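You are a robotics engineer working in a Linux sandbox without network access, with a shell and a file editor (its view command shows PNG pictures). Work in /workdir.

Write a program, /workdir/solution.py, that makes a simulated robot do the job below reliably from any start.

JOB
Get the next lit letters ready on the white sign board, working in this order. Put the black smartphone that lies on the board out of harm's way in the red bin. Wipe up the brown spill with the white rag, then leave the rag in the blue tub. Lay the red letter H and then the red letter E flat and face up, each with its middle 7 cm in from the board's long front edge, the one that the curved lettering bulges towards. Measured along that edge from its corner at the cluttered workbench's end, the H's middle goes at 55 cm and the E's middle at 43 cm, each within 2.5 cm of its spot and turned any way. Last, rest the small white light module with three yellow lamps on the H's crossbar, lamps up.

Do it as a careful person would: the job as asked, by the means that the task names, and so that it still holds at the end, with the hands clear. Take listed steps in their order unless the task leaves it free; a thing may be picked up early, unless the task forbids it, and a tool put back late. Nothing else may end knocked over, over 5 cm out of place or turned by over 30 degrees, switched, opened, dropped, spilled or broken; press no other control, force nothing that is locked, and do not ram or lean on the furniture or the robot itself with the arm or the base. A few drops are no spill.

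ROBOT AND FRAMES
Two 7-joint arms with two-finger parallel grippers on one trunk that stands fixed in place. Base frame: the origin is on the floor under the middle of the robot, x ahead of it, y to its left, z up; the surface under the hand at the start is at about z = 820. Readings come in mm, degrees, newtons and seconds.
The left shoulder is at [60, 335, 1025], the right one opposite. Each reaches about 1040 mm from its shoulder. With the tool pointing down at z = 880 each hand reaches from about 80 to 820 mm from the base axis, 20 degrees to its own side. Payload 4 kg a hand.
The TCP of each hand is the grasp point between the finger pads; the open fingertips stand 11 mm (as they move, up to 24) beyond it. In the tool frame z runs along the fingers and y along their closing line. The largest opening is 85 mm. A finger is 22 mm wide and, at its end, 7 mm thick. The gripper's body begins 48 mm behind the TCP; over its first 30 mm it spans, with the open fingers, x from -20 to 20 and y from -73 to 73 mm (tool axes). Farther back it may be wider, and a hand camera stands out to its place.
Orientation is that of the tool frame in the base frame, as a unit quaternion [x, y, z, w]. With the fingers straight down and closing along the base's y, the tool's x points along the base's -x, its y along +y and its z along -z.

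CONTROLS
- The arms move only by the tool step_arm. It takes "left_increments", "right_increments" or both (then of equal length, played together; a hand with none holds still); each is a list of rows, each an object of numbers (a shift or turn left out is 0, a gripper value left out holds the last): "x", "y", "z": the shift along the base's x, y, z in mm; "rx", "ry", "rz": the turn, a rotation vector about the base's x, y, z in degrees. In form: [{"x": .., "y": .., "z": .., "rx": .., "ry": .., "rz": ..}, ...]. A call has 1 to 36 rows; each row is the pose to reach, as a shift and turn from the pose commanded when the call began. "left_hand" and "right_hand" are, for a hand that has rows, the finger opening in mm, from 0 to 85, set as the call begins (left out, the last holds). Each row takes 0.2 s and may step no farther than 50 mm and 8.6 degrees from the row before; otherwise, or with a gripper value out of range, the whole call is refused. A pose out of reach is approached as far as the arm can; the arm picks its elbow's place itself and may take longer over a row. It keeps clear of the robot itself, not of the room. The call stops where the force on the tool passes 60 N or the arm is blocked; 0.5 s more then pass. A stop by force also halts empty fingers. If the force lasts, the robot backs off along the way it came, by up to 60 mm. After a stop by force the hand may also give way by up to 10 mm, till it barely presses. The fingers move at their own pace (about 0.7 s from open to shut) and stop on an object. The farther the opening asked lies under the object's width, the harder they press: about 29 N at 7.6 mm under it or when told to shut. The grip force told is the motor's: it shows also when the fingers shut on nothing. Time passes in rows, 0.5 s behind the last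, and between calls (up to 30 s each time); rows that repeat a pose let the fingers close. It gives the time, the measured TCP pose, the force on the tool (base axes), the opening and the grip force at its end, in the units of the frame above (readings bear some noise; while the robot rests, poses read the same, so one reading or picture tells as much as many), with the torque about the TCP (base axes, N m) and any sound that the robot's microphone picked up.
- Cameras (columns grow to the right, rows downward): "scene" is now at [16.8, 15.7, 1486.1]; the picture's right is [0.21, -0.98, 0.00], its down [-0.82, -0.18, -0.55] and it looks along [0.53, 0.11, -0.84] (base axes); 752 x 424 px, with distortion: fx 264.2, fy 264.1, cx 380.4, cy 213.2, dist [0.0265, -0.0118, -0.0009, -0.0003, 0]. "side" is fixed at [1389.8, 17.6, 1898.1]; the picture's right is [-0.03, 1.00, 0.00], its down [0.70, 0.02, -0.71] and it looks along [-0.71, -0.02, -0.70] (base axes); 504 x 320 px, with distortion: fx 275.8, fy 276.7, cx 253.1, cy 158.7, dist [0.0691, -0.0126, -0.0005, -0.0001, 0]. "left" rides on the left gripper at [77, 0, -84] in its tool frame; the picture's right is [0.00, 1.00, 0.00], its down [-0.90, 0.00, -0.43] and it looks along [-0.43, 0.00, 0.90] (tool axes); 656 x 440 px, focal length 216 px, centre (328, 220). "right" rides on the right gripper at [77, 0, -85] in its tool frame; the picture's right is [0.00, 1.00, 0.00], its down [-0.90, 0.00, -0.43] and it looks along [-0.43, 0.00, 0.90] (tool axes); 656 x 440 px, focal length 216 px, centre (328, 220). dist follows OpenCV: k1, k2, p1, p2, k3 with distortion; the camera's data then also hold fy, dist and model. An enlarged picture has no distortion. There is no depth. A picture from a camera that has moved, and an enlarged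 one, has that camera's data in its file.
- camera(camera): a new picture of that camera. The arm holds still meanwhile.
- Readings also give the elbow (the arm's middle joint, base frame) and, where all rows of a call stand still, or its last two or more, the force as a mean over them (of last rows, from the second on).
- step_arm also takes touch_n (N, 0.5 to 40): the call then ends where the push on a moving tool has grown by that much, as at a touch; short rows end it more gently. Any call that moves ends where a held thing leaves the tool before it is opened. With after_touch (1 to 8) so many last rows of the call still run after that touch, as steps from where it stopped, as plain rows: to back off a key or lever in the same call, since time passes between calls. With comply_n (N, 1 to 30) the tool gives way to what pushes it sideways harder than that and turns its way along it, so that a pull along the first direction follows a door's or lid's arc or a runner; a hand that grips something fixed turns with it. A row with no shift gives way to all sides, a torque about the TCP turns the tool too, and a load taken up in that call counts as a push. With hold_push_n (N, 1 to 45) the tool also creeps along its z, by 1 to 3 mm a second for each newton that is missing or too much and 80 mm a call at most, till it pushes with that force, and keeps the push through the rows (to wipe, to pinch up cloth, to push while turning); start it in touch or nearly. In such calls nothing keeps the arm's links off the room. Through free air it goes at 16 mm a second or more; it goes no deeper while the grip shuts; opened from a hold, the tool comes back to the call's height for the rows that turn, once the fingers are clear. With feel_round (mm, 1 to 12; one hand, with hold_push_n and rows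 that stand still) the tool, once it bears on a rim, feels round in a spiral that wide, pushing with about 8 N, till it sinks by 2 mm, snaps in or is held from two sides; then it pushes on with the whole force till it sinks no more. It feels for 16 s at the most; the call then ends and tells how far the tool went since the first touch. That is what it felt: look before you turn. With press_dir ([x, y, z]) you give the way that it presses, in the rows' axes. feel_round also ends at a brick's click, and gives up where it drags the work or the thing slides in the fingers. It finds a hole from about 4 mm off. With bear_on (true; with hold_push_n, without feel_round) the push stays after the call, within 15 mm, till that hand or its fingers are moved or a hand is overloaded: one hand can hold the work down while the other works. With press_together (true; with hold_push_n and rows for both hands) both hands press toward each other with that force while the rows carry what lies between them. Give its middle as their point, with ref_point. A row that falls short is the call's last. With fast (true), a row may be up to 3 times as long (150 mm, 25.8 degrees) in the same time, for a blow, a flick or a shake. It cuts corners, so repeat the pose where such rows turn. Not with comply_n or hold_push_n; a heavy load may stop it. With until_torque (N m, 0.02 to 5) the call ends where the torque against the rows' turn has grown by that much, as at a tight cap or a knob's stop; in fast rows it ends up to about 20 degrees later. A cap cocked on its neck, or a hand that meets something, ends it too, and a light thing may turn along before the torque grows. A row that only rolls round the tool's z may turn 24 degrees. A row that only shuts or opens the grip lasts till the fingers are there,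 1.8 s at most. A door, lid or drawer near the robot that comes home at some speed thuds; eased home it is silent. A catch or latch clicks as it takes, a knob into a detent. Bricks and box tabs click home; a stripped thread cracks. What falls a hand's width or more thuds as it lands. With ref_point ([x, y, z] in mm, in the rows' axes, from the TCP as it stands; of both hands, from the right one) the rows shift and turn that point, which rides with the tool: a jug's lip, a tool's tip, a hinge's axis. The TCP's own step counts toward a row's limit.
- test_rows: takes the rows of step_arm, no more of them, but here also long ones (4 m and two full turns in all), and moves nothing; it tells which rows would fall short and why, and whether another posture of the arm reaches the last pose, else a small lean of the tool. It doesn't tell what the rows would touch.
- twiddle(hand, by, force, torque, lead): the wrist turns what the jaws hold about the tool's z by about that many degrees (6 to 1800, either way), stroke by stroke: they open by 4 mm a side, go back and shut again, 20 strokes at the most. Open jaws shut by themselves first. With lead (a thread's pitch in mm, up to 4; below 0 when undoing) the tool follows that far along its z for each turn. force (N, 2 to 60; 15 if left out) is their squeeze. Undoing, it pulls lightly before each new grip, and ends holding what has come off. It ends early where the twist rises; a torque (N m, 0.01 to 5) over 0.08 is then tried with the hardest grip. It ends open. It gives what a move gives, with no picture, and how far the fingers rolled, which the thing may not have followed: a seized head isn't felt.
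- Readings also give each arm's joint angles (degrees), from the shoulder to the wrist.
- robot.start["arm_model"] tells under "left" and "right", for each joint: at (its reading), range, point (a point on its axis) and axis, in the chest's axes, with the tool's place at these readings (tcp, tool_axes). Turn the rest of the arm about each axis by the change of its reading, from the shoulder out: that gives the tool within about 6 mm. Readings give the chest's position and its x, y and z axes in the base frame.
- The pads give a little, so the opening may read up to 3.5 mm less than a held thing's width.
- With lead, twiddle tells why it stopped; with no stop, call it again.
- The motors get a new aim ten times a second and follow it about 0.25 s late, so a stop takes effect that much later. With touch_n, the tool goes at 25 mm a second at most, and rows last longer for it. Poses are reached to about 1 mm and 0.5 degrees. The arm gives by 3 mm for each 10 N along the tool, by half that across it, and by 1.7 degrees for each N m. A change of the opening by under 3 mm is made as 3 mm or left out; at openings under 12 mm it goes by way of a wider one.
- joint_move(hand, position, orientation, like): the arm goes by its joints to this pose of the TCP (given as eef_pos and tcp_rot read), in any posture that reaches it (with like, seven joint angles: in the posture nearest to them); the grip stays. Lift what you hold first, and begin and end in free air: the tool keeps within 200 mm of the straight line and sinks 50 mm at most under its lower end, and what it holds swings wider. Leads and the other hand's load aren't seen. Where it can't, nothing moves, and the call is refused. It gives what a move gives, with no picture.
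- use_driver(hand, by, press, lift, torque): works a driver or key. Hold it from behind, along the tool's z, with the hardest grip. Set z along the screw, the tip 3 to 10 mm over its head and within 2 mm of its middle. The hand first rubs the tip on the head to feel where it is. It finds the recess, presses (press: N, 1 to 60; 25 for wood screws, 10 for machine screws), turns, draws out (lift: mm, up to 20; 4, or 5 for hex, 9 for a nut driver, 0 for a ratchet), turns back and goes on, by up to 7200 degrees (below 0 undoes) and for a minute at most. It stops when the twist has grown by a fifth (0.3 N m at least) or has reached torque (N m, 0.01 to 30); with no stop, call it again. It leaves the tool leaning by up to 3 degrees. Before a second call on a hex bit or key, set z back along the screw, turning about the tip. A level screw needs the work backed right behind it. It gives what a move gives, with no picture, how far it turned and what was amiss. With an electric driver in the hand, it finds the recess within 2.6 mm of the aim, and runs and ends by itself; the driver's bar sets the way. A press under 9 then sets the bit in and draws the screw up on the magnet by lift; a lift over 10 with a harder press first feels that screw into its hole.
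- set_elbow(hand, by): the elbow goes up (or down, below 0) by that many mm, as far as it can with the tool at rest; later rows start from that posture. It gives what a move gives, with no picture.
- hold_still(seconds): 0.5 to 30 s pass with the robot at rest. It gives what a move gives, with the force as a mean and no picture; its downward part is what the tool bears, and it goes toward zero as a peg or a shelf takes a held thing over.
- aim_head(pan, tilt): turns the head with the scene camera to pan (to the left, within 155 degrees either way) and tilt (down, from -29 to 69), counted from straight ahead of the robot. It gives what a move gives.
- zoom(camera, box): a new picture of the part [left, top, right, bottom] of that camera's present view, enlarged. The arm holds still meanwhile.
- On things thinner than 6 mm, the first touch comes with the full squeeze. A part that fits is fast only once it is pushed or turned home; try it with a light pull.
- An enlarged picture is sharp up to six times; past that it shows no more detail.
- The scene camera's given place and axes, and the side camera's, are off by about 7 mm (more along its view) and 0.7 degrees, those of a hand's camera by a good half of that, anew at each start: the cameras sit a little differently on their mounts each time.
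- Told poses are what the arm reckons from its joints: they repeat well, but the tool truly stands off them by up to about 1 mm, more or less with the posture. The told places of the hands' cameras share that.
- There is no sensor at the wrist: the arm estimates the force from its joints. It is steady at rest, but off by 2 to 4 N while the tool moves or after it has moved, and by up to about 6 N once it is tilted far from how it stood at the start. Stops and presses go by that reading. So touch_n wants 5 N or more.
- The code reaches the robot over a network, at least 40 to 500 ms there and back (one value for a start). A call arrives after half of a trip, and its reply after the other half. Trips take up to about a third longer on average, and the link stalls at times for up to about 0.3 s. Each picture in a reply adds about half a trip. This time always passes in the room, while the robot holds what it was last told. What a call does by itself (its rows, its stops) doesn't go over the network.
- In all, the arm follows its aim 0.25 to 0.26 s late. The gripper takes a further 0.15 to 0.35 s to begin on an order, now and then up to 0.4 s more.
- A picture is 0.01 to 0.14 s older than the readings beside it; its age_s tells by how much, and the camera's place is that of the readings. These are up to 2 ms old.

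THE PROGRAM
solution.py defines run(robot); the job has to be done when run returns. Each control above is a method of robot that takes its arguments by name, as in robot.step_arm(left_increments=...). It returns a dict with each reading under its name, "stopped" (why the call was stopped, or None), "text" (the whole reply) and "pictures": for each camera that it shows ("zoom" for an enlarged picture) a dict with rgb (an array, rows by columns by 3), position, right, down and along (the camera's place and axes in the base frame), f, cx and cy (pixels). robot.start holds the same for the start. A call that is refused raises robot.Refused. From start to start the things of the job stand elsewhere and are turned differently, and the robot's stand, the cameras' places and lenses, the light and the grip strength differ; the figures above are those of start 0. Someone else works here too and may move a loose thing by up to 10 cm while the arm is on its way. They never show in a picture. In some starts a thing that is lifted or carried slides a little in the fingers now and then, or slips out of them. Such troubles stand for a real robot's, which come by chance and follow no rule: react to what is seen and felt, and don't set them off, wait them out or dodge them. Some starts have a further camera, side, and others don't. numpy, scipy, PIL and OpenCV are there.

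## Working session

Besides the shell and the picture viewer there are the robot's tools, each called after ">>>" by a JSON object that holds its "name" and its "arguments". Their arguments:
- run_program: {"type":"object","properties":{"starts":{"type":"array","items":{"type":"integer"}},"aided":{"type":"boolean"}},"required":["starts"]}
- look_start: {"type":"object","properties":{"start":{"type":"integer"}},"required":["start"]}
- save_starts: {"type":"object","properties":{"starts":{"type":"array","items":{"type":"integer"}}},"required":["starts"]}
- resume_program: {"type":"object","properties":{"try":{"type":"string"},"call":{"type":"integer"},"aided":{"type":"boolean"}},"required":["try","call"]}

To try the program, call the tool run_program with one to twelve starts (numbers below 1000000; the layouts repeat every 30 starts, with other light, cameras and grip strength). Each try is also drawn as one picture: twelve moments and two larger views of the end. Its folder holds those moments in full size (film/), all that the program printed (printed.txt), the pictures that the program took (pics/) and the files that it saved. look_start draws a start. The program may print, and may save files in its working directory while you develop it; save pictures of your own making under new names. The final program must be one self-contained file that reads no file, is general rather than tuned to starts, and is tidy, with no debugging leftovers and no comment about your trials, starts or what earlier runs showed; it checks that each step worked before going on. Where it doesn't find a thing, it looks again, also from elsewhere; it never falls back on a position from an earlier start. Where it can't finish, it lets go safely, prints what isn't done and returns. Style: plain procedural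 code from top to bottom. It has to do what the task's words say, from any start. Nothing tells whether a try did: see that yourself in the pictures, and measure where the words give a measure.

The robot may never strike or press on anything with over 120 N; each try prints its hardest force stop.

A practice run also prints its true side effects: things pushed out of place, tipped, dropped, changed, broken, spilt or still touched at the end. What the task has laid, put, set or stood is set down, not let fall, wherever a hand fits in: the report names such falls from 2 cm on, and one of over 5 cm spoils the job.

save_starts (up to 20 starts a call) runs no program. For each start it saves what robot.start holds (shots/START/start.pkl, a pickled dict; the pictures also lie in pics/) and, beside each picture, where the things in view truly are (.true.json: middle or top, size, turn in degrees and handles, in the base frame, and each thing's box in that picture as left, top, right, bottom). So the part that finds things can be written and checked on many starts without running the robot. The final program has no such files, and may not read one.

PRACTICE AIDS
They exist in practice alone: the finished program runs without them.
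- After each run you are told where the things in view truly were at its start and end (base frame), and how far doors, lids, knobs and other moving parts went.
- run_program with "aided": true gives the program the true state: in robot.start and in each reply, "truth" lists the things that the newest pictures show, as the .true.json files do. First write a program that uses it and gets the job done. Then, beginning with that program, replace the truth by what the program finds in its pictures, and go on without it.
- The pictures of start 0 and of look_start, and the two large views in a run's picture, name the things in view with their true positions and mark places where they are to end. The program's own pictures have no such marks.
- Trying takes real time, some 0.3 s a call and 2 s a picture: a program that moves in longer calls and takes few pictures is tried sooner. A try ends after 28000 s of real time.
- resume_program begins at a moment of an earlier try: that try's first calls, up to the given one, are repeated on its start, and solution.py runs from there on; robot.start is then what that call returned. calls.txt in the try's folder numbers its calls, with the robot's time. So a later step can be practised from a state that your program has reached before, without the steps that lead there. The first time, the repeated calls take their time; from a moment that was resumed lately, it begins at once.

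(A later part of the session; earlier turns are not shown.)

```bash
cd /workdir/dev; sed -n 521,960p ../solution.py
```

```text
def fit_place(name, views, guess, spins=(0,)):
    """Shift and turn a thing, from the guess on, till its outline covers its colour in the views."""
    size = size_of(name)
    moves = np.vstack([np.eye(3), -np.eye(3)]) * (1, 1, 60 / size * (SHAPES[name]["turns"] > 10))
    moves = moves[moves.any(1)]
    ends = []
    for spin in spins:
        place, stride = guess + (0, 0, spin), size / 12
        while stride > 0.15:
            trials = [place, *(place + stride * moves)]
            covers = [sum(view["weight"] * (outline_in(view, name, at) * view["gain"]).sum() for view in views)
                      for at in trials]
            place = trials[np.argmax(covers)]
            stride /= 1 if np.argmax(covers) else 2
        ends.append((max(covers), place))
    return max(ends, key=lambda end: end[0])[1]


def find(name, pictures, near=None, within=150.0):
    """The place of a thing in these pictures (anywhere on the board, or near a point), or None."""
    low, high = np.array([50, -300]), np.array([1150, 1150])
    if near is not None:
        low, high = np.maximum(near[:2] - within, low), np.minimum(near[:2] + within, high)
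    spins = range(0, SHAPES[name]["turns"], SHAPES[name].get("spin", 180))
    best, most = None, SHAPES[name]["least"]
    for place in rough_places(name, pictures, low, high):
        for _ in range(2):
            views = views_of(name, pictures, place, 0.5)
            place = fit_place(name, views, place, spins)
        merit = merit_at(name, views, place)
        if merit > most:
            best, most = place, merit
    return best


def header_ahead(picture, place):
    """Whether the phone's top end, which has the coloured header on its screen, lies ahead along its x axis."""
    band = grid_over((54, -25), (68, 25), 2.0)
    ends = [top_view(picture, ("red", "valid"), turned(band, place[2] + turn) + place[:2], 9) for turn in (0, 180)]
    ahead, behind = [red.sum() / valid.sum() if valid.mean() > 0.3 else 0.3 for red, valid in ends]
    return ahead >= behind


def find_spill(pictures):
    """Points all over the largest brown patch on the board, or None."""
    grid = grid_over((100, -300), (1000, 1000), 2.0)
    brown = (fused_view(pictures, "brown", grid)[0] > 0.5) & within_board(grid, 10)
    brown = cv2.morphologyEx(brown.astype(np.uint8), cv2.MORPH_OPEN, np.ones((3, 3)))
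    _, labels, stats, _ = cv2.connectedComponentsWithStats(brown)
    if len(stats) < 2 or stats[1:, cv2.CC_STAT_AREA].max() < 50:
        return None
    return grid[labels == 1 + np.argmax(stats[1:, cv2.CC_STAT_AREA])]


def find_clutter(pictures):
    """Points over whatever else lies on the board: there no picture shows its plain white."""
    grid = grid_over((100, -300), (1150, 1150), 4.0)
    plain, known = np.zeros(grid.shape[:2], bool), np.zeros(grid.shape[:2], bool)
    for picture in pictures:
        bare = (np.abs(cv2.GaussianBlur(picture["warmth"], (0, 0), 1.5)) < 0.06) & (picture["solid"] < 0.5)
        bare, red, valid = top_view(dict(picture, bare=bare.astype(np.float32)), ("bare", "red", "valid"), grid)
        eye = camera_of(picture)[0]
        near = (valid > 0.99) & (red < 0.2) & (np.linalg.norm(grid - eye[:2], axis=2) < 1.6 * (eye[2] - BOARD_Z))
        plain, known = plain | near & (bare > 0.5), known | near
    covered = cv2.morphologyEx((known & ~plain).astype(np.uint8), cv2.MORPH_OPEN, np.ones((3, 3)))
    points = grid[(covered > 0) & within_board(grid, 10)]
    things = np.vstack([world["spill"]] + [top_points(name, at)[:, :2] for name, at in world["at"].items()])
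    points = points[room_from(points, things) > 15]
    return np.c_[points, np.full(len(points), BOARD_Z + 15)]


# ---------------------------------------------------------------- moving the arm

def check_hold():
    """Notice that the thing in the hand is gone; it then lies about under the hand."""
    if world["held"] and world["now"]["left_opening"] < world["held"][1].width - 5.5:
        (name, grip), world["held"] = world["held"], None
        world["at"][name] = tool_pose()[[0, 1, 3]] - (0, 0, grip.yaw)
        world["slipped"].add(name)
        raise RuntimeError(f"the {name} is no longer in the fingers")


def send(robot, poses, **options):
    """Play tool poses as rows, in as few calls as the limits allow; gives whether a touch ended them."""
    while poses:
        base, rows = tool_pose(), []
        for pose in poses[:36]:
            turn = (attitude(pose) * attitude(base).inv()).as_rotvec(degrees=True)
            if np.linalg.norm(turn) > 165:
                break
            rows.append(dict(zip(("x", "y", "z", "rx", "ry", "rz"), map(float, [*(pose[:3] - base[:3]), *turn]))))
        now = world["now"] = robot.step_arm(left_increments=rows, **options)
        stopped = now["stopped"] or ""
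        if "left the tool" in stopped and not world["held"] and now["left_opening"] > 20:
            # Open fingers hold nothing: they have only come off what they touched, so the move goes on from there.
            poses = poses[np.argmin([np.linalg.norm(pose[:3] - now["left_eef_pos"]) for pose in poses[:len(rows)]]):]
            continue
        if "left the tool" in stopped:
            world["now"] = robot.hold_still(seconds=1)
        check_hold()
        if "as much as was asked" in stopped:
            return True
        if stopped or "out of reach" in now["text"]:
            raise RuntimeError(f"the arm fell short ({stopped or 'out of reach'})")
        poses = poses[len(rows):]
    return False


def way_between(start, end, step):
    """Poses on the way round the shoulder, close enough for rows; the wrist takes the turn that does not wind it up."""
    ends = np.array([[apart(pose, SHOULDER), bearing(pose), pose[2], wrap(pose[3] - bearing(pose)), *pose[4:]]
                     for pose in (start, end)])
    change = ends[1] - ends[0]
    length = np.linalg.norm([change[0], np.radians(change[1]) * ends[:, 0].max(), change[2]])
    count = int(max(length / step, np.linalg.norm([change[1] + change[3], *change[4:]]) / 7.5)) + 1
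    while True:
        poses = [leaning(np.array([*(SHOULDER[:2] + radius * unit(angle)), z, angle + twist, pitch, roll]))[0]
                 for radius, angle, z, twist, pitch, roll in np.linspace(*ends, count + 1)[1:]]
        turns = [(attitude(a) * attitude(b).inv()).magnitude() for a, b in zip([start] + poses, poses)]
        if np.degrees(max(turns)) < 8 or count > 100:
            return poses
        count += 1 + count // 4


def travel(robot, *goals, step=35.0, **options):
    """Go through these poses; gives whether a touch ended the move."""
    poses = [tool_pose()]
    for goal in goals:
        poses += way_between(poses[-1], leaning(goal)[0], step)
    return send(robot, poses[1:], **options)


def detours(start, end, middle):
    """Poses over the board, beside the middle of a way and turned from it, through which the way can be bent."""
    aside = unit(heading(end - start) + 90)
    bends = [side * bend for bend in (40, 80, 120, 160) for side in (1, -1)]
    vias = [middle + (*(bend * aside), 0, spin, 0, 0) for spin in (0, 50, -50) for bend in bends]
    return [via for via in vias if leaning(via)[1] == 0 and within_board(via[:2], 50) and twist_cost(via) < 3]


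def way_across(here, goal, boxes):
    """The lowest level way between two poses that is clear for the boxes; a load goes round what is tall, if it can."""
    points, lowest = obstacles(*(world["held"] or ())[:1]), max(here[2], goal[2])
    for height in np.arange(lowest, max(lowest, 1060) + 1, 8):
        start, end = [leaning(raised(pose, height - pose[2]))[0] for pose in (here, goal)]
        direct = way_between(start, end, 20)
        if all(gap(pose, boxes, points) > CLEARANCE for pose in direct):
            break
        for via in detours(start, end, direct[len(direct) // 2]) if world["held"] and height < BOARD_Z + 75 else []:
            bent = way_between(start, via, 20) + way_between(via, end, 20)
            if all(gap(pose, boxes, points) > CLEARANCE for pose in bent):
                return start, via, end
    return start, end


def go(robot, goal, **options):
    """Go to a pose: up as far as the hand and its load need to pass everything, across, and down."""
    here, goal, boxes = tool_pose(), leaning(goal)[0], present_boxes()
    if "left_hand" in options:
        boxes = np.vstack([boxes, hand_boxes(options["left_hand"])])
    if world["held"]:
        boxes[0, 0, 2] = -130
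    start, *vias, end = way_across(here, goal, boxes)
    up = [raised(here, 4), start] if start[2] > here[2] + 4 else []
    down = [end, goal] if end[2] > goal[2] + 4 else [goal]
    travel(robot, *up, *vias, *down, **options)


def set_fingers(robot, opening):
    world["now"] = robot.step_arm(left_increments=[{}], left_hand=float(opening))


def feel_down(robot, *goals):
    """Go down slowly through these poses, and a little farther, till the hand or its load touches something."""
    if not travel(robot, *goals, raised(goals[-1], -15), step=4.5, touch_n=7):
        raise RuntimeError("the hand touched nothing on its way down")


def get_ready(robot):
    """Put the right hand aside and bring the left one, elbow up, to the first view."""
    shift = np.array(RIGHT_HAND_ASIDE, float) - world["now"]["right_eef_pos"]
    shares = np.linspace(0, 1, int(np.linalg.norm(shift) / 45) + 2)[1:]
    world["now"] = robot.step_arm(right_increments=[dict(zip("xyz", map(float, shift * share))) for share in shares])
    view = np.array(SURVEY[0], float)
    elbow_up = np.array([-bearing(view), 10, 0, 85, 0, 85, bearing(view) - view[3]])
    world["now"] = robot.joint_move(hand="left", position=view[:3].tolist(),
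                                    orientation=attitude(view).as_quat().tolist(), like=elbow_up.tolist())
    return apart(tool_pose(), view) < 20


# ---------------------------------------------------------------- looking

def take_picture(robot):
    picture = robot.camera(camera="left")["pictures"]["left"]
    return prepare(picture, unhidden(picture, tool_pose(), present_boxes()[:-2]))


def view_of(xy, height, turn=0.0):
    """A pose from which the camera, that high above the board, sees the point in the free part of its picture."""
    for pitch in range(0, 45, 5):
        pose = np.array([xy[0], xy[1], BOARD_Z, bearing(xy) + turn, pitch, 0.0])
        pose[:3] -= attitude(pose).apply([77 + height / 9 if world["held"] else 55, 0, height / unit(pitch)[0] - 84])
        if leaning(pose)[1] == 0:
            return pose
    return np.array([*(xy[:2] - 30 * unit(bearing(xy) + turn)), BOARD_Z + height - 84, bearing(xy) + turn, 0, 0])


def survey(robot):
    """Pictures of the whole board, each time from somewhat other places."""
    offset = (-1) ** world["surveys"] * min(world["surveys"], 2) * np.array([12, 20, 8, 15, 0, 0.0])
    world["surveys"] += 1
    pictures = []
    for view in SURVEY:
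        go(robot, view + offset, **open_hand())
        pictures.append(take_picture(robot))
    return pictures


def level_of(name, place):
    """How high above the board a thing lies there: the phone or the module may rest on a letter, or bridge its gap."""
    letters = [top_points(letter, world["at"][letter]) for letter in SPOTS if letter in world["at"]]
    if name not in ("phone", "module") or not letters:
        return 0
    half_length, half_width = SHAPES[name]["blocks"][0][2:4]
    along = place[:2] + np.outer((0, -0.8, 0.8), half_length * unit(place[2]))
    middle, *ends = room_from(along, np.vstack(letters))
    return height_of("H") if middle < 0.7 * half_width or max(ends) < 6 else 0


def lowered(picture, level):
    """The picture as if the board lay that much higher."""
    return dict(picture, position=picture["position"] - np.array([0, 0, level]))


def note(name, pictures, within=150.0):
    """Find a thing near its last known place, or anywhere if it has none, and note where; gives whether it is seen."""
    look, place = name, find(name, pictures, world["at"].get(name), within)
    if place is None and name == "module" and name in world["slipped"]:
        look, place = "module's back", find("module's back", pictures, world["at"][name], min(within, 120))
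    if place is None:
        return False
    nearest = min(pictures, key=lambda picture: apart(picture["position"], place))
    if name == "phone" and not header_ahead(nearest, place):
        place[2] += 180
    if level_of(name, place):
        place = fit_place(look, views_of(look, [lowered(nearest, level_of(name, place))], place, 0.5), place)
    world["at"][name], world["shows"][name] = place, look
    return True


def has_moved(name, picture):
    """Whether this picture, which may show only a part of a thing, tells that it is not where it was last seen."""
    look, known, leeway = world["shows"][name], world["at"][name], SHAPES[name]["leeway"]
    views = views_of(look, [lowered(picture, level_of(name, known))], known, 0.08)
    place = fit_place(look, views, known)
    before, after = merit_at(look, views, known), merit_at(look, views, place)
    shifted = apart(place, known) > leeway and after > before + 0.08
    if not views or not (shifted or after < 0.7 * SHAPES[look]["least"]):
        return False
    # If full views have twice found the thing at this same place again, it is the partial view that errs.
    world["doubted"].append((name, known))
    return sum(other == name and apart(at, known) < leeway for other, at in world["doubted"]) < 3


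def locate(robot, name):
    """Look for a thing where it was last, then from higher up and other sides, then all over; gives the picture."""
    for rise, turn in ((0, 0), (80, 60), (80, -60), (0, 0)):
        go(robot, view_of(world["at"][name], 190 + 1.5 * height_of(name) + rise, turn), **open_hand())
        picture = take_picture(robot)
        if note(name, [picture], 150 + rise):
            return picture
        if turn < 0 and not note(name, survey(robot), 900):
            break
    raise RuntimeError(f"the {name} is nowhere to be seen")


def open_hand():
    """The option that opens an empty hand, which clears the camera's view."""
    return {} if world["held"] else dict(left_hand=85.0)


def look_round(robot):
    """Find the board, the things of the job, the spill and the clutter; gives whether all are found."""
    pictures = survey(robot)
    calibrated = calibrate(pictures)
    world["board"] = find_board(pictures)
    if not calibrated or world["board"] is None:
        return False
    for name in THINGS:
        note(name, pictures)
    world["spill"] = find_spill(pictures)
    if world["spill"] is None or len(world["at"]) < len(THINGS):
        return False
    world["clutter"] = find_clutter(pictures)
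    return True


# ---------------------------------------------------------------- planning

def twist_cost(pose):
    """The wrist likes to keep the camera on the far side of the hand."""
    twist = abs(wrap(pose[3] - bearing(pose)))
    return twist / 100 + max(twist - 100, 0) / 8 if twist < 150 else np.inf


def best_grip(name, places, pitch_wanted=0.0):
    """The surest grip that the arm can reach, with room for the hand, at each of these places; or None."""
    level, low = level_of(name, places[0]), SHAPES[name]["hover"][-1]
    points = obstacles(name, *(SPOTS if level else ()))
    pitches = range(-10, 46, 5) if name == "bin" else range(-20, 21, 2)
    best, least = None, np.inf
    for grip in GRIPS[name]:
        for flip in (0, 180):
            for pitch in sorted(pitches, key=lambda pitch: abs(pitch - pitch_wanted)):
                option = grip._replace(z=grip.z - level * (name == "phone"), yaw=grip.yaw + flip, pitch=pitch)
                poses = [grip_pose(place, option, level) for place in places]
                cost = grip.drawback + 0.4 * abs(pitch - pitch_wanted) + twist_cost(poses[0])
                cost += 3 * world["missed"].count((name, grip.x, grip.y, grip.width))
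                if cost >= least or any(leaning(raised(pose, rise))[1] for pose in poses for rise in (-6, 12)):
                    continue
                room = min(min(gap(pose, hand_boxes(grip.opening), points),
                               gap(raised(pose, low), hand_boxes(85), points)) for pose in poses)
                cost += 2 * max(7 - room, 0)
                if room > 1.5 and cost < least:
                    best, least = option, cost
    return best


def best_resting_place(xy, yaws, level):
    """The place at that point, with one of these yaws, at which the held thing is best set down."""
    name, grip = world["held"]
    boxes = np.vstack([load_box(name, grip), hand_boxes(grip.opening)])
    points = obstacles(name, *(SPOTS if level else ()))
    options = []
    for yaw in yaws:
        place = np.array([xy[0], xy[1], yaw])
        pose, lean = leaning(grip_pose(place, grip, level), -tip(grip.width))
        options.append((lean + twist_cost(pose) + 2 * max(CLEARANCE + 3 - gap(pose, boxes, points), 0), yaw))
    return np.array([xy[0], xy[1], min(options)[1]])


def way_into_bin(place, grip):
    """Poses from above a bin at that place down to its floor, with room for the phone and the camera; or None."""
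    walls = top_points("bin", place)
    walls = walls[walls[:, 2] > BOARD_Z + 20]
    boxes = np.vstack([load_box("phone", grip), hand_boxes(grip.width)[-2:]])
    boxes[0, 0, 2] = -130
    options = []
    for turn in (0, 180):
        for shift in range(-32, 33, 8):
            inside = np.array([*(place[:2] + shift * unit(place[2])), place[2] + turn - grip.yaw])
            way, leans = zip(*[leaning(grip_pose(inside, grip, level - grip.z), 55) for level in (155, 120, 85, 45, 4)])
            if max(leans) <= 17 and leans[-1] <= 10:
                room = min(gap(pose, boxes, walls) for pose in way[1:])
                cost = leans[0] / 2 + leans[-1] + twist_cost(way[-1]) + max(20 - room, 0) / 2
                options.append((cost if room > 8 else np.inf, len(options), way))
    cost, _, way = min(options, default=(np.inf, 0, None))
    return way if cost < np.inf else None


def bin_in_reach(place, spare):
    """Whether the phone could be laid into a bin at that place, even if it stood so much farther off."""
    return way_into_bin(place + (*(spare * unit(bearing(place))), 0), GRIPS["phone"][0]) is not None


def nearer_bin_place():
    """A place to which the bin can be moved over free board, and where the hand can reach down into it."""
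    home = world["at"]["bin"]
    others = np.vstack([obstacles("bin")[:, :2], world["spill"]])
    footprint = top_points("bin", home)[:, :2]
    least = min(room_from(others, footprint).min() - 1, CLEARANCE + 7)
    for distance in range(30, 300, 15):
        for angle in sorted(range(-75, 76, 15), key=abs):
            shift = -distance * unit(bearing(home) + angle)
            place = home + (*shift, 0)
            swept = np.vstack([footprint[::3] + share * shift for share in np.linspace(0, 1, 2 + distance // 100)])
            if room_from(others, swept).min() > least and bin_in_reach(place, 20):
                return place
    raise RuntimeError("there is no room for the bin within reach")


def rest_beside_phone():
    """A roomy place for the E onto which the phone can be moved lengthwise, by a short and low way; or None."""
    phone, bin_now = world["at"]["phone"], world["at"]["bin"]
    bin_way = np.linspace(world.get("bin home", bin_now)[:2], bin_now[:2], 4)
    bins = np.vstack([top_points("bin", np.array([*xy, bin_now[2]])) for xy in bin_way])
    others = obstacles("phone", "E")
    tall = others[others[:, 2] > BOARD_Z + height_of("E")]
    points = easy_points([(bins, 125), (others, 95), (phone[None], 150), (world["spill"], 80), (spot_points(), 130)])
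    best, least = None, np.inf
    for xy in points[np.linalg.norm(points - phone[:2], axis=1) < 400]:
        rest = np.array([*xy, phone[2] + wrap(heading(xy - phone[:2]) - phone[2], 180)])
        swept = np.vstack([top_points("phone", place)[::3] for place in np.linspace(phone, rest, 6)[1:]])
        cost = apart(rest, phone) + abs(rest[2] - phone[2]) + 400 * (room_from(tall, swept).min() < CLEARANCE + 3)
        cost += 100 * (room_from(world["spill"], swept).min() < 10)
        cost += 60 * (room_from(world["spill"], top_points("E", rest)).min() < ELBOW_ROOM + 5)
        if cost < least:
            best, least = rest, cost
    return best


def roomiest_pose(stops, z, points):
    """An upright pose amid these stops, turned so that the hand keeps clear of the points at all of them."""
    middle, boxes = np.mean(stops, axis=0), hand_boxes(50)[2:]
    options = []
    for yaw in bearing(middle) + np.arange(-120, 121, 15):
        room = min(gap(np.array([*xy, z, yaw, 0, 0]), boxes, points) for xy in stops)
        options.append((twist_cost([*middle, z, yaw]) + max(25 - room, 0), yaw))
    return leaning(np.array([*middle, z, min(options)[1], 0, 0]), -tip(0))[0]


def wiping_poses(points, crosswise):
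    """Poses that lead the rag over these points lane by lane, bent away from whatever stands near."""
    lines = [np.linspace(low - 18, high + 18, int((high - low + 36) / 18) + 2)
             for low, high in zip(points.min(0), points.max(0))]
    lanes = np.stack(np.meshgrid(*lines), -1)
    lanes = lanes.swapaxes(0, 1).copy() if crosswise else lanes
    lanes[1::2] = lanes[1::2, ::-1]
    stops, others = lanes.reshape(-1, 2), obstacles("rag")
    stops = stops[room_from(stops, points) < 26]
    middle = roomiest_pose(stops, BOARD_Z + 29, others)
    boxes = np.vstack([hand_boxes(7), [[(-28, -28, -100), (28, 28, 30)]]])
    poses = []
    for stop in stops:
        trials = [np.array([*xy, *middle[2:]]) for xy in np.linspace(stop, world["spill"].mean(0), 15)]
        poses.append(max(trials, key=lambda pose: min(gap(pose, boxes, others), 8)))
    return poses


def easy_points(keep_off):
    """Points of the board in easy reach that lie beyond the given distance from each given set of points."""
    points = grid_over((100, -100), (700, 900), 15.0).reshape(-1, 2)
    radius = np.linalg.norm(points - SHOULDER[:2], axis=1)
    roomy = np.all([room_from(points, others) > distance for others, distance in keep_off], axis=0)
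    return points[roomy & within_board(points, 70) & (radius > 230) & (radius < 630)]


def free_spot(name):
```

```bash
cd /workdir/dev; sed -n 961,1400p ../solution.py
```

```text
    """The nearest point at which a letter or the module is out of the way of the others, the spill and the spots."""
    size = np.abs(top_points(name, np.zeros(3))[:, :2]).max()
    points = easy_points([(obstacles(name), size + 35), (world["spill"], size + 100), (spot_points(), size + 90)])
    if not len(points):
        raise RuntimeError(f"there is no free place for the {name}")
    return min(points, key=lambda xy: apart(xy, world["at"][name]))


def rolling_place():
    """The nearest place for the module at which the hand can tilt far to both sides over it."""
    others = obstacles("module")
    points = easy_points([(others, 70), (spot_points(), 110), (top_points("bin", world["at"]["bin"]), 280)])
    for xy in sorted(points, key=partial(apart, world["at"]["module"])):
        for turn in (0, 180):
            place = np.array([*xy, bearing(xy) + turn])
            poses = [grip_pose(place, grip) for grip in ROLLING_GRIPS]
            if all(leaning(pose)[1] == 0 and gap(pose, hand_boxes(60), others) > CLEARANCE for pose in poses):
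                return place
    raise RuntimeError("there is no room to turn the module over")


# ---------------------------------------------------------------- picking up and setting down

def come_over(robot, name, pitch_wanted):
    """Come down over a thing, looking at it on the way, till it stays where it was last seen; gives the grip."""
    high, low = SHAPES[name]["hover"]
    for _ in range(8):
        if best_grip(name, [world["at"][name]], pitch_wanted) is None:
            locate(robot, name)
        place = world["at"][name]
        grip = best_grip(name, [place], pitch_wanted)
        if grip is None:
            break
        go(robot, raised(grip_pose(place, grip), high), left_hand=85.0)
        picture = take_picture(robot)
        for letter in SPOTS if name in ("phone", "module") else ():
            note(letter, [picture])
        if not note(name, [picture]):
            locate(robot, name)
        elif apart(world["at"][name], place) < 2 * SHAPES[name]["leeway"]:
            grip = best_grip(name, [world["at"][name]], pitch_wanted) or grip
            go(robot, raised(grip_pose(world["at"][name], grip), low + level_of(name, place)))
            if not has_moved(name, take_picture(robot)):
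                return grip
    raise RuntimeError(f"the hand finds no way to the {name}")


def lower_fingers(robot, name, grip):
    """Bring the open fingers down on both sides of a thing, so far that their tips will just clear what it lies on."""
    level = level_of(name, world["at"][name])
    pose = grip_pose(world["at"][name], grip, level)
    travel(robot, raised(pose, SHAPES[name]["hover"][1] - 1), left_hand=float(grip.opening))
    if level and name == "module":
        travel(robot, raised(pose, 0.5), step=4.5, touch_n=7)
        return
    lengthening = (tip(grip.width) - tip(grip.opening)) * unit(grip.pitch)[0]
    feel_down(robot, raised(pose, -lengthening))
    felt = tool_pose()[2] + lengthening - pose[2]
    if name == "rag":
        return
    if felt > level + 4:
        raise RuntimeError(f"a finger came down on the {name} or on something beside it")
    travel(robot, raised(pose, felt + 0.4))


def pick_up(robot, name, pitch_wanted=0.0):
    """Take a thing between the fingertips; the rag is pinched up. A grip that misses is less liked the next time."""
    grip = come_over(robot, name, pitch_wanted)
    world["missed"].append((name, grip.x, grip.y, grip.width))
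    lower_fingers(robot, name, grip)
    if name == "rag":
        send(robot, [tool_pose()] * 10, left_hand=0.0, hold_push_n=5)
    elif has_moved(name, take_picture(robot)):
        raise RuntimeError(f"the {name} has been moved")
    else:
        set_fingers(robot, 0)
    if not -5.5 < world["now"]["left_opening"] - grip.width < (25 if name == "rag" else 3.5):
        raise RuntimeError(f"the fingers missed the {name}")
    world["held"] = (name, grip)
    world["missed"].pop()


def release(robot, opening):
    world["held"] = None
    set_fingers(robot, opening)


def set_down(robot, place, level=0.0):
    """Carry the held thing to that place, lower it till it rests there and let it go."""
    name, grip = world["held"]
    pose = leaning(grip_pose(place, grip, level), -tip(grip.width))[0]
    go(robot, raised(pose, 60 if name == "rag" else CLEARANCE + 2 - grip.z))
    feel_down(robot, raised(pose, -level))
    release(robot, grip.opening if name == "rag" else min(grip.opening, grip.width + 14))
    world["at"][name] = place
    travel(robot, raised(tool_pose(), 40), step=8)


def let_go(robot):
    """Free the hand and lift it clear: what it holds goes back to where it was taken from."""
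    for _ in range(3):
        try:
            if world["held"]:
                travel(robot, raised(tool_pose(), 30), step=10)
                set_down(robot, world["at"][world["held"][0]])
            set_fingers(robot, min(world["now"]["left_opening"] + 20, 85))
            travel(robot, raised(tool_pose(), max(BOARD_Z + 200 - tool_pose()[2], 0)), step=15)
            return
        except (RuntimeError, robot.Refused) as trouble:
            print(f"Trouble while letting go: {trouble}.")


def move_aside(robot, name):
    """Lay a letter or the module where it is out of the way."""
    pick_up(robot, name)
    set_down(robot, best_resting_place(free_spot(name), range(0, 360, 15), 0))
    locate(robot, name)


def make_room(robot, points, names):
    """Move those of the named things aside that lie close to these points of the board."""
    for name in names:
        if distance_to(name, points) < ELBOW_ROOM + 100:
            locate(robot, name)
        if distance_to(name, points) < ELBOW_ROOM:
            move_aside(robot, name)


# ---------------------------------------------------------------- the phone

def carry_bin(robot, goal):
    """Pinch a side wall of the bin and carry it to that place, just clear of the strips stuck on the board."""
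    grip = best_grip("bin", [world["at"]["bin"], goal])
    if grip is None:
        raise RuntimeError("the hand finds no way to the bin")
    start, end = grip_pose(world["at"]["bin"], grip), grip_pose(goal, grip)
    go(robot, raised(start, 50), left_hand=float(grip.opening))
    if has_moved("bin", take_picture(robot)):
        raise RuntimeError("the bin has been moved")
    if travel(robot, start, step=4.5, touch_n=7):
        raise RuntimeError("a finger came down on the rim of the bin")
    set_fingers(robot, 0)
    if not 1 < world["now"]["left_opening"] < 9:
        raise RuntimeError("the fingers missed the wall of the bin")
    world.setdefault("bin home", world["at"]["bin"])
    travel(robot, raised(start, 12), raised(start, 15), raised(end, 15), step=12)
    travel(robot, raised(end, -2), step=3, touch_n=7)
    set_fingers(robot, grip.opening)
    world["at"]["bin"] = goal
    travel(robot, raised(tool_pose(), 50), step=10)
    locate(robot, "bin")


def phone_in_bin(robot):
    """Look into the bin: whether a good part of its floor is covered."""
    picture = locate(robot, "bin")
    place = world["at"]["bin"]
    floor = turned(grid_over((-100, -60), (100, 60), 3.0), place[2]) + place[:2]
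    red, valid = top_view(picture, ("red", "valid"), floor, 12)
    return (valid - red).mean() > 0.1


def release_in_bin(robot):
    """Let the phone go and narrow the hand above it: fully open, its knuckles would wedge between the bin's walls."""
    barely_open = world["now"]["left_opening"] + 3.2
    release(robot, barely_open)
    travel(robot, raised(tool_pose(), 13), step=3)
    for _ in range(3):
        set_fingers(robot, 66)
        if world["now"]["left_opening"] < 69:
            return
        set_fingers(robot, barely_open + 1)
        travel(robot, raised(tool_pose(), 3))
    raise RuntimeError("the phone does not leave the fingers")


def bring_bin(robot):
    """Bring the bin nearer if the hand cannot reach down into it."""
    locate(robot, "bin")
    if not bin_in_reach(world["at"]["bin"], 10):
        carry_bin(robot, nearer_bin_place())
    return bin_in_reach(world["at"]["bin"], 10)


def bring_rest(robot):
    """Lay the E beside the phone, where there is room for that, as a rest on which the phone can be gripped anew."""
    locate(robot, "phone")
    rest = rest_beside_phone()
    if rest is not None:
        pick_up(robot, "E")
        set_down(robot, best_resting_place(rest, rest[2] + np.array([0, 180]), 0))
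        locate(robot, "E")
        world["rest ready"] = True
    return True


def take_phone(robot):
    """On the bare board only the very fingertips get hold of the phone, so it is laid on the E and taken from there."""
    pick_up(robot, "phone")
    for _ in range(2):
        if world.get("rest ready") and not level_of("phone", world["at"]["phone"]):
            rest, level = world["at"]["E"], height_of("E")
            set_down(robot, best_resting_place(rest, rest[2] + np.array([0, 180]), level), level)
            pick_up(robot, "phone")


def stow_phone(robot):
    """Lay the phone on the floor of the bin."""
    if phone_in_bin(robot):
        return True
    if not (bin_in_reach(world["at"]["bin"], 7) or bring_bin(robot)):
        return False
    take_phone(robot)
    way = way_into_bin(world["at"]["bin"], world["held"][1])
    if way is None:
        raise RuntimeError("the bin is out of reach")
    go(robot, way[0])
    if has_moved("bin", take_picture(robot)):
        raise RuntimeError("the bin has been moved")
    travel(robot, *way[1:3], step=20)
    feel_down(robot, *way[3:])
    way_out = [pose for pose in way[::-1] if pose[2] > tool_pose()[2] + 20] + [raised(way[0], 12)]
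    if tool_pose()[2] > way[-1][2] + 18:
        travel(robot, *way_out, step=8)
        raise RuntimeError("the phone caught on the bin")
    release_in_bin(robot)
    world["at"]["phone"] = way[-1][[0, 1, 3]]
    travel(robot, *way_out, step=8)
    return phone_in_bin(robot)


def return_bin(robot):
    """Put the bin back where it stood, if it was brought nearer."""
    if "bin home" in world:
        locate(robot, "bin")
        carry_bin(robot, world["bin home"])
        place, home = world["at"]["bin"], world["bin home"]
        world["at"]["phone"] = place
        if apart(place, home) < 25 and abs(wrap(place[2] - home[2])) < 15:
            del world["bin home"]
    return "bin home" not in world


# ---------------------------------------------------------------- the spill

def wipe(robot, points, crosswise):
    """One pass of the held rag over these points of the board."""
    poses = wiping_poses(points, crosswise)
    go(robot, raised(poses[0], 60))
    feel_down(robot, poses[0])
    travel(robot, *[raised(pose, tool_pose()[2] - pose[2]) for pose in poses], step=25, hold_push_n=5)
    travel(robot, raised(tool_pose(), 75), step=15)


def stains(robot, grid):
    """Look at the board round the spill: a map of its brownish tint, with 0 where things hide it."""
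    go(robot, view_of(world["spill"].mean(0), 330))
    picture = take_picture(robot)
    tint, brown = top_view(picture, ("tint", "brown"), grid)
    outlines = [outline for name, place in world["at"].items() if name != "rag"
                for outline in shadows(looks_of(name), place, camera_of(picture)[0])]
    hidden = cv2.dilate(draw(outlines, grid[0, 0], apart(grid[0, 0], grid[0, 1]), tint.shape), np.ones((11, 11)))
    return np.maximum(tint, 0.12 * brown) * (1 - hidden)


def wipe_spill(robot):
    """Wipe over the spill, and then over what pictures still show of it, till the board is clean."""
    if not world["held"]:
        make_room(robot, world["spill"], ("module", "H", "E"))
        pick_up(robot, "rag")
    grid = grid_over(world["spill"].mean(0) - 120, world["spill"].mean(0) + 120, 2.0)
    if "stain" not in world:
        clean = np.maximum(stains(robot, grid), 0) * (room_from(grid, world["spill"]) > 12)
        world.update({"clean board": cv2.dilate(clean.astype(np.float32), np.ones((3, 3))), "stain": world["spill"]})
    for count in range(4):
        before = len(world["stain"])
        wipe(robot, world["stain"], count % 2)
        tint = cv2.blur(stains(robot, grid), (3, 3)) - world["clean board"]
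        limit = max(0.02, 5 * np.median(np.abs(tint - np.median(tint))))
        world["stain"] = grid[cv2.morphologyEx((tint > limit).astype(np.uint8), cv2.MORPH_OPEN, np.ones((2, 2))) > 0]
        if len(world["stain"]) < 10 or (0.8 * before < len(world["stain"]) < 100 and tint.max() < 0.06):
            return True
    return False


def rag_in_tub(robot):
    """Look into the tub: whether something white lies in it."""
    picture = locate(robot, "tub")
    middle = world["at"]["tub"][:2]
    floor = grid_over(middle - 48, middle + 48, 3.0)
    light = top_view(picture, ("light",), floor, 15)[0][np.linalg.norm(floor - middle, axis=2) < 48]
    return (light > 0.4).mean() > 0.15


def stow_rag(robot):
    """Lower the rag into the tub and let it go there."""
    if not world["held"]:
        if rag_in_tub(robot):
            return True
        pick_up(robot, "rag")
    locate(robot, "tub")
    pose = roomiest_pose([world["at"]["tub"][:2]], BOARD_Z + 48, obstacles("rag", "tub"))
    go(robot, raised(pose, 85))
    travel(robot, pose, step=4.5, touch_n=7)
    release(robot, 50)
    world["at"]["rag"] = world["at"]["tub"]
    travel(robot, raised(pose, 70), step=10)
    return rag_in_tub(robot)


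# ---------------------------------------------------------------- the letters and the module

def off_spot(name):
    """How far a letter was from its spot when it was last seen."""
    return apart(world["at"][name], board_point(*SPOTS[name]))


def lay_letter(robot, name, tolerance=10.0):
    """Lay a letter on its spot, unless it is seen to be there."""
    spot = board_point(*SPOTS[name])
    locate(robot, name)
    if off_spot(name) > tolerance:
        strays = [other for other in SPOTS if other != name and off_spot(other) > 20]
        make_room(robot, spot[None], strays + ["module"] * (not level_of("module", world["at"]["module"])))
        pick_up(robot, name, leaning(np.array([*spot, BOARD_Z + 18, bearing(spot), 0, 0]))[0][4])
        set_down(robot, best_resting_place(spot, range(0, 360, 10), 0))
        locate(robot, name)
    return off_spot(name) <= tolerance


def turn_module_over(robot):
    """Take the module, which has fallen on its face, to a roomy place and roll it over its edge, lamps up."""
    place = rolling_place()
    pick_up(robot, "module")
    set_down(robot, best_resting_place(place, place[2] + np.array([0, 180]), 0))
    world["at"]["module"] = place
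    for _ in range(2):
        go(robot, raised(grip_pose(place, ROLLING_GRIPS[0]), 25))
        lower_fingers(robot, "module", ROLLING_GRIPS[0])
        set_fingers(robot, 0)
        world["held"] = ("module", ROLLING_GRIPS[1])
        set_down(robot, place)


def module_on_crossbar(robot):
    """Look at the module: whether it lies in the middle of the H, with its lamps showing."""
    picture = locate(robot, "module")
    lamps_up = world["shows"]["module"] == "module"
    return lamps_up and note("H", [picture]) and apart(world["at"]["module"], world["at"]["H"]) < 7


def rest_module(robot):
    """Set the module lengthwise on the H's crossbar, and see that both letters are still on their spots."""
    if not all(lay_letter(robot, name, 18) for name in SPOTS):
        return False
    if not module_on_crossbar(robot):
        if best_grip("module", [world["at"]["module"]]) is None:
            move_aside(robot, min(SPOTS, key=lambda name: distance_to(name, world["at"]["module"][None])))
            return False
        if world["shows"]["module"] != "module":
            turn_module_over(robot)
            return False
        pick_up(robot, "module")
        letter, level = world["at"]["H"], height_of("H")
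        place = best_resting_place(letter, letter[2] + np.array([90, 270]), level)
        go(robot, raised(grip_pose(place, world["held"][1], level), CLEARANCE + 2))
        if has_moved("H", take_picture(robot)):
            raise RuntimeError("the H has been moved")
        set_down(robot, place, level)
    locate(robot, "E")
    return module_on_crossbar(robot) and max(map(off_spot, SPOTS)) <= 18


# ---------------------------------------------------------------- the job

STEPS = [("get the arms ready", get_ready), ("find the things", look_round),
         ("bring the bin within reach", bring_bin), ("lay a rest for the phone", bring_rest),
         ("put the phone in the bin", stow_phone), ("put the bin back", return_bin),
         ("wipe up the spill", wipe_spill), ("leave the rag in the tub", stow_rag),
         ("lay the H", partial(lay_letter, name="H")), ("lay the E", partial(lay_letter, name="E")),
         ("rest the module on the H", rest_module)]


def attempt(robot, step):
    """Try a step till it is seen to be done, a few times at the most."""
    for _ in range(10):
        try:
            if step(robot):
                return True
        except (RuntimeError, ValueError, robot.Refused) as trouble:
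            print(f"Trouble: {trouble}.")
            let_go(robot)
    return False


def run(robot):
    world.clear()
    world.update(
        now=robot.start,            # the latest readings
        mount=np.zeros(6),          # shift and turn by which the hand camera is off its told place
        at={},                      # the place of each thing
        shows={},                   # the shape as which each thing was last seen
        clutter=np.zeros((0, 3)),   # points over whatever else lies on the board
        held=None,                  # the thing in the hand and its grip
        slipped=set(),              # things that have slipped out of the fingers
        missed=[],                  # grips that did not get hold of their thing
        doubted=[],                 # things that seemed to have moved, with their places
        surveys=0)
    to_do = list(STEPS)
    while to_do and attempt(robot, to_do[0][1]):
        to_do.pop(0)
    let_go(robot)
    attempt(robot, return_bin)
    print("Not done: " + "; ".join(words for words, _ in to_do) + "." if to_do else "The job is done.")
```

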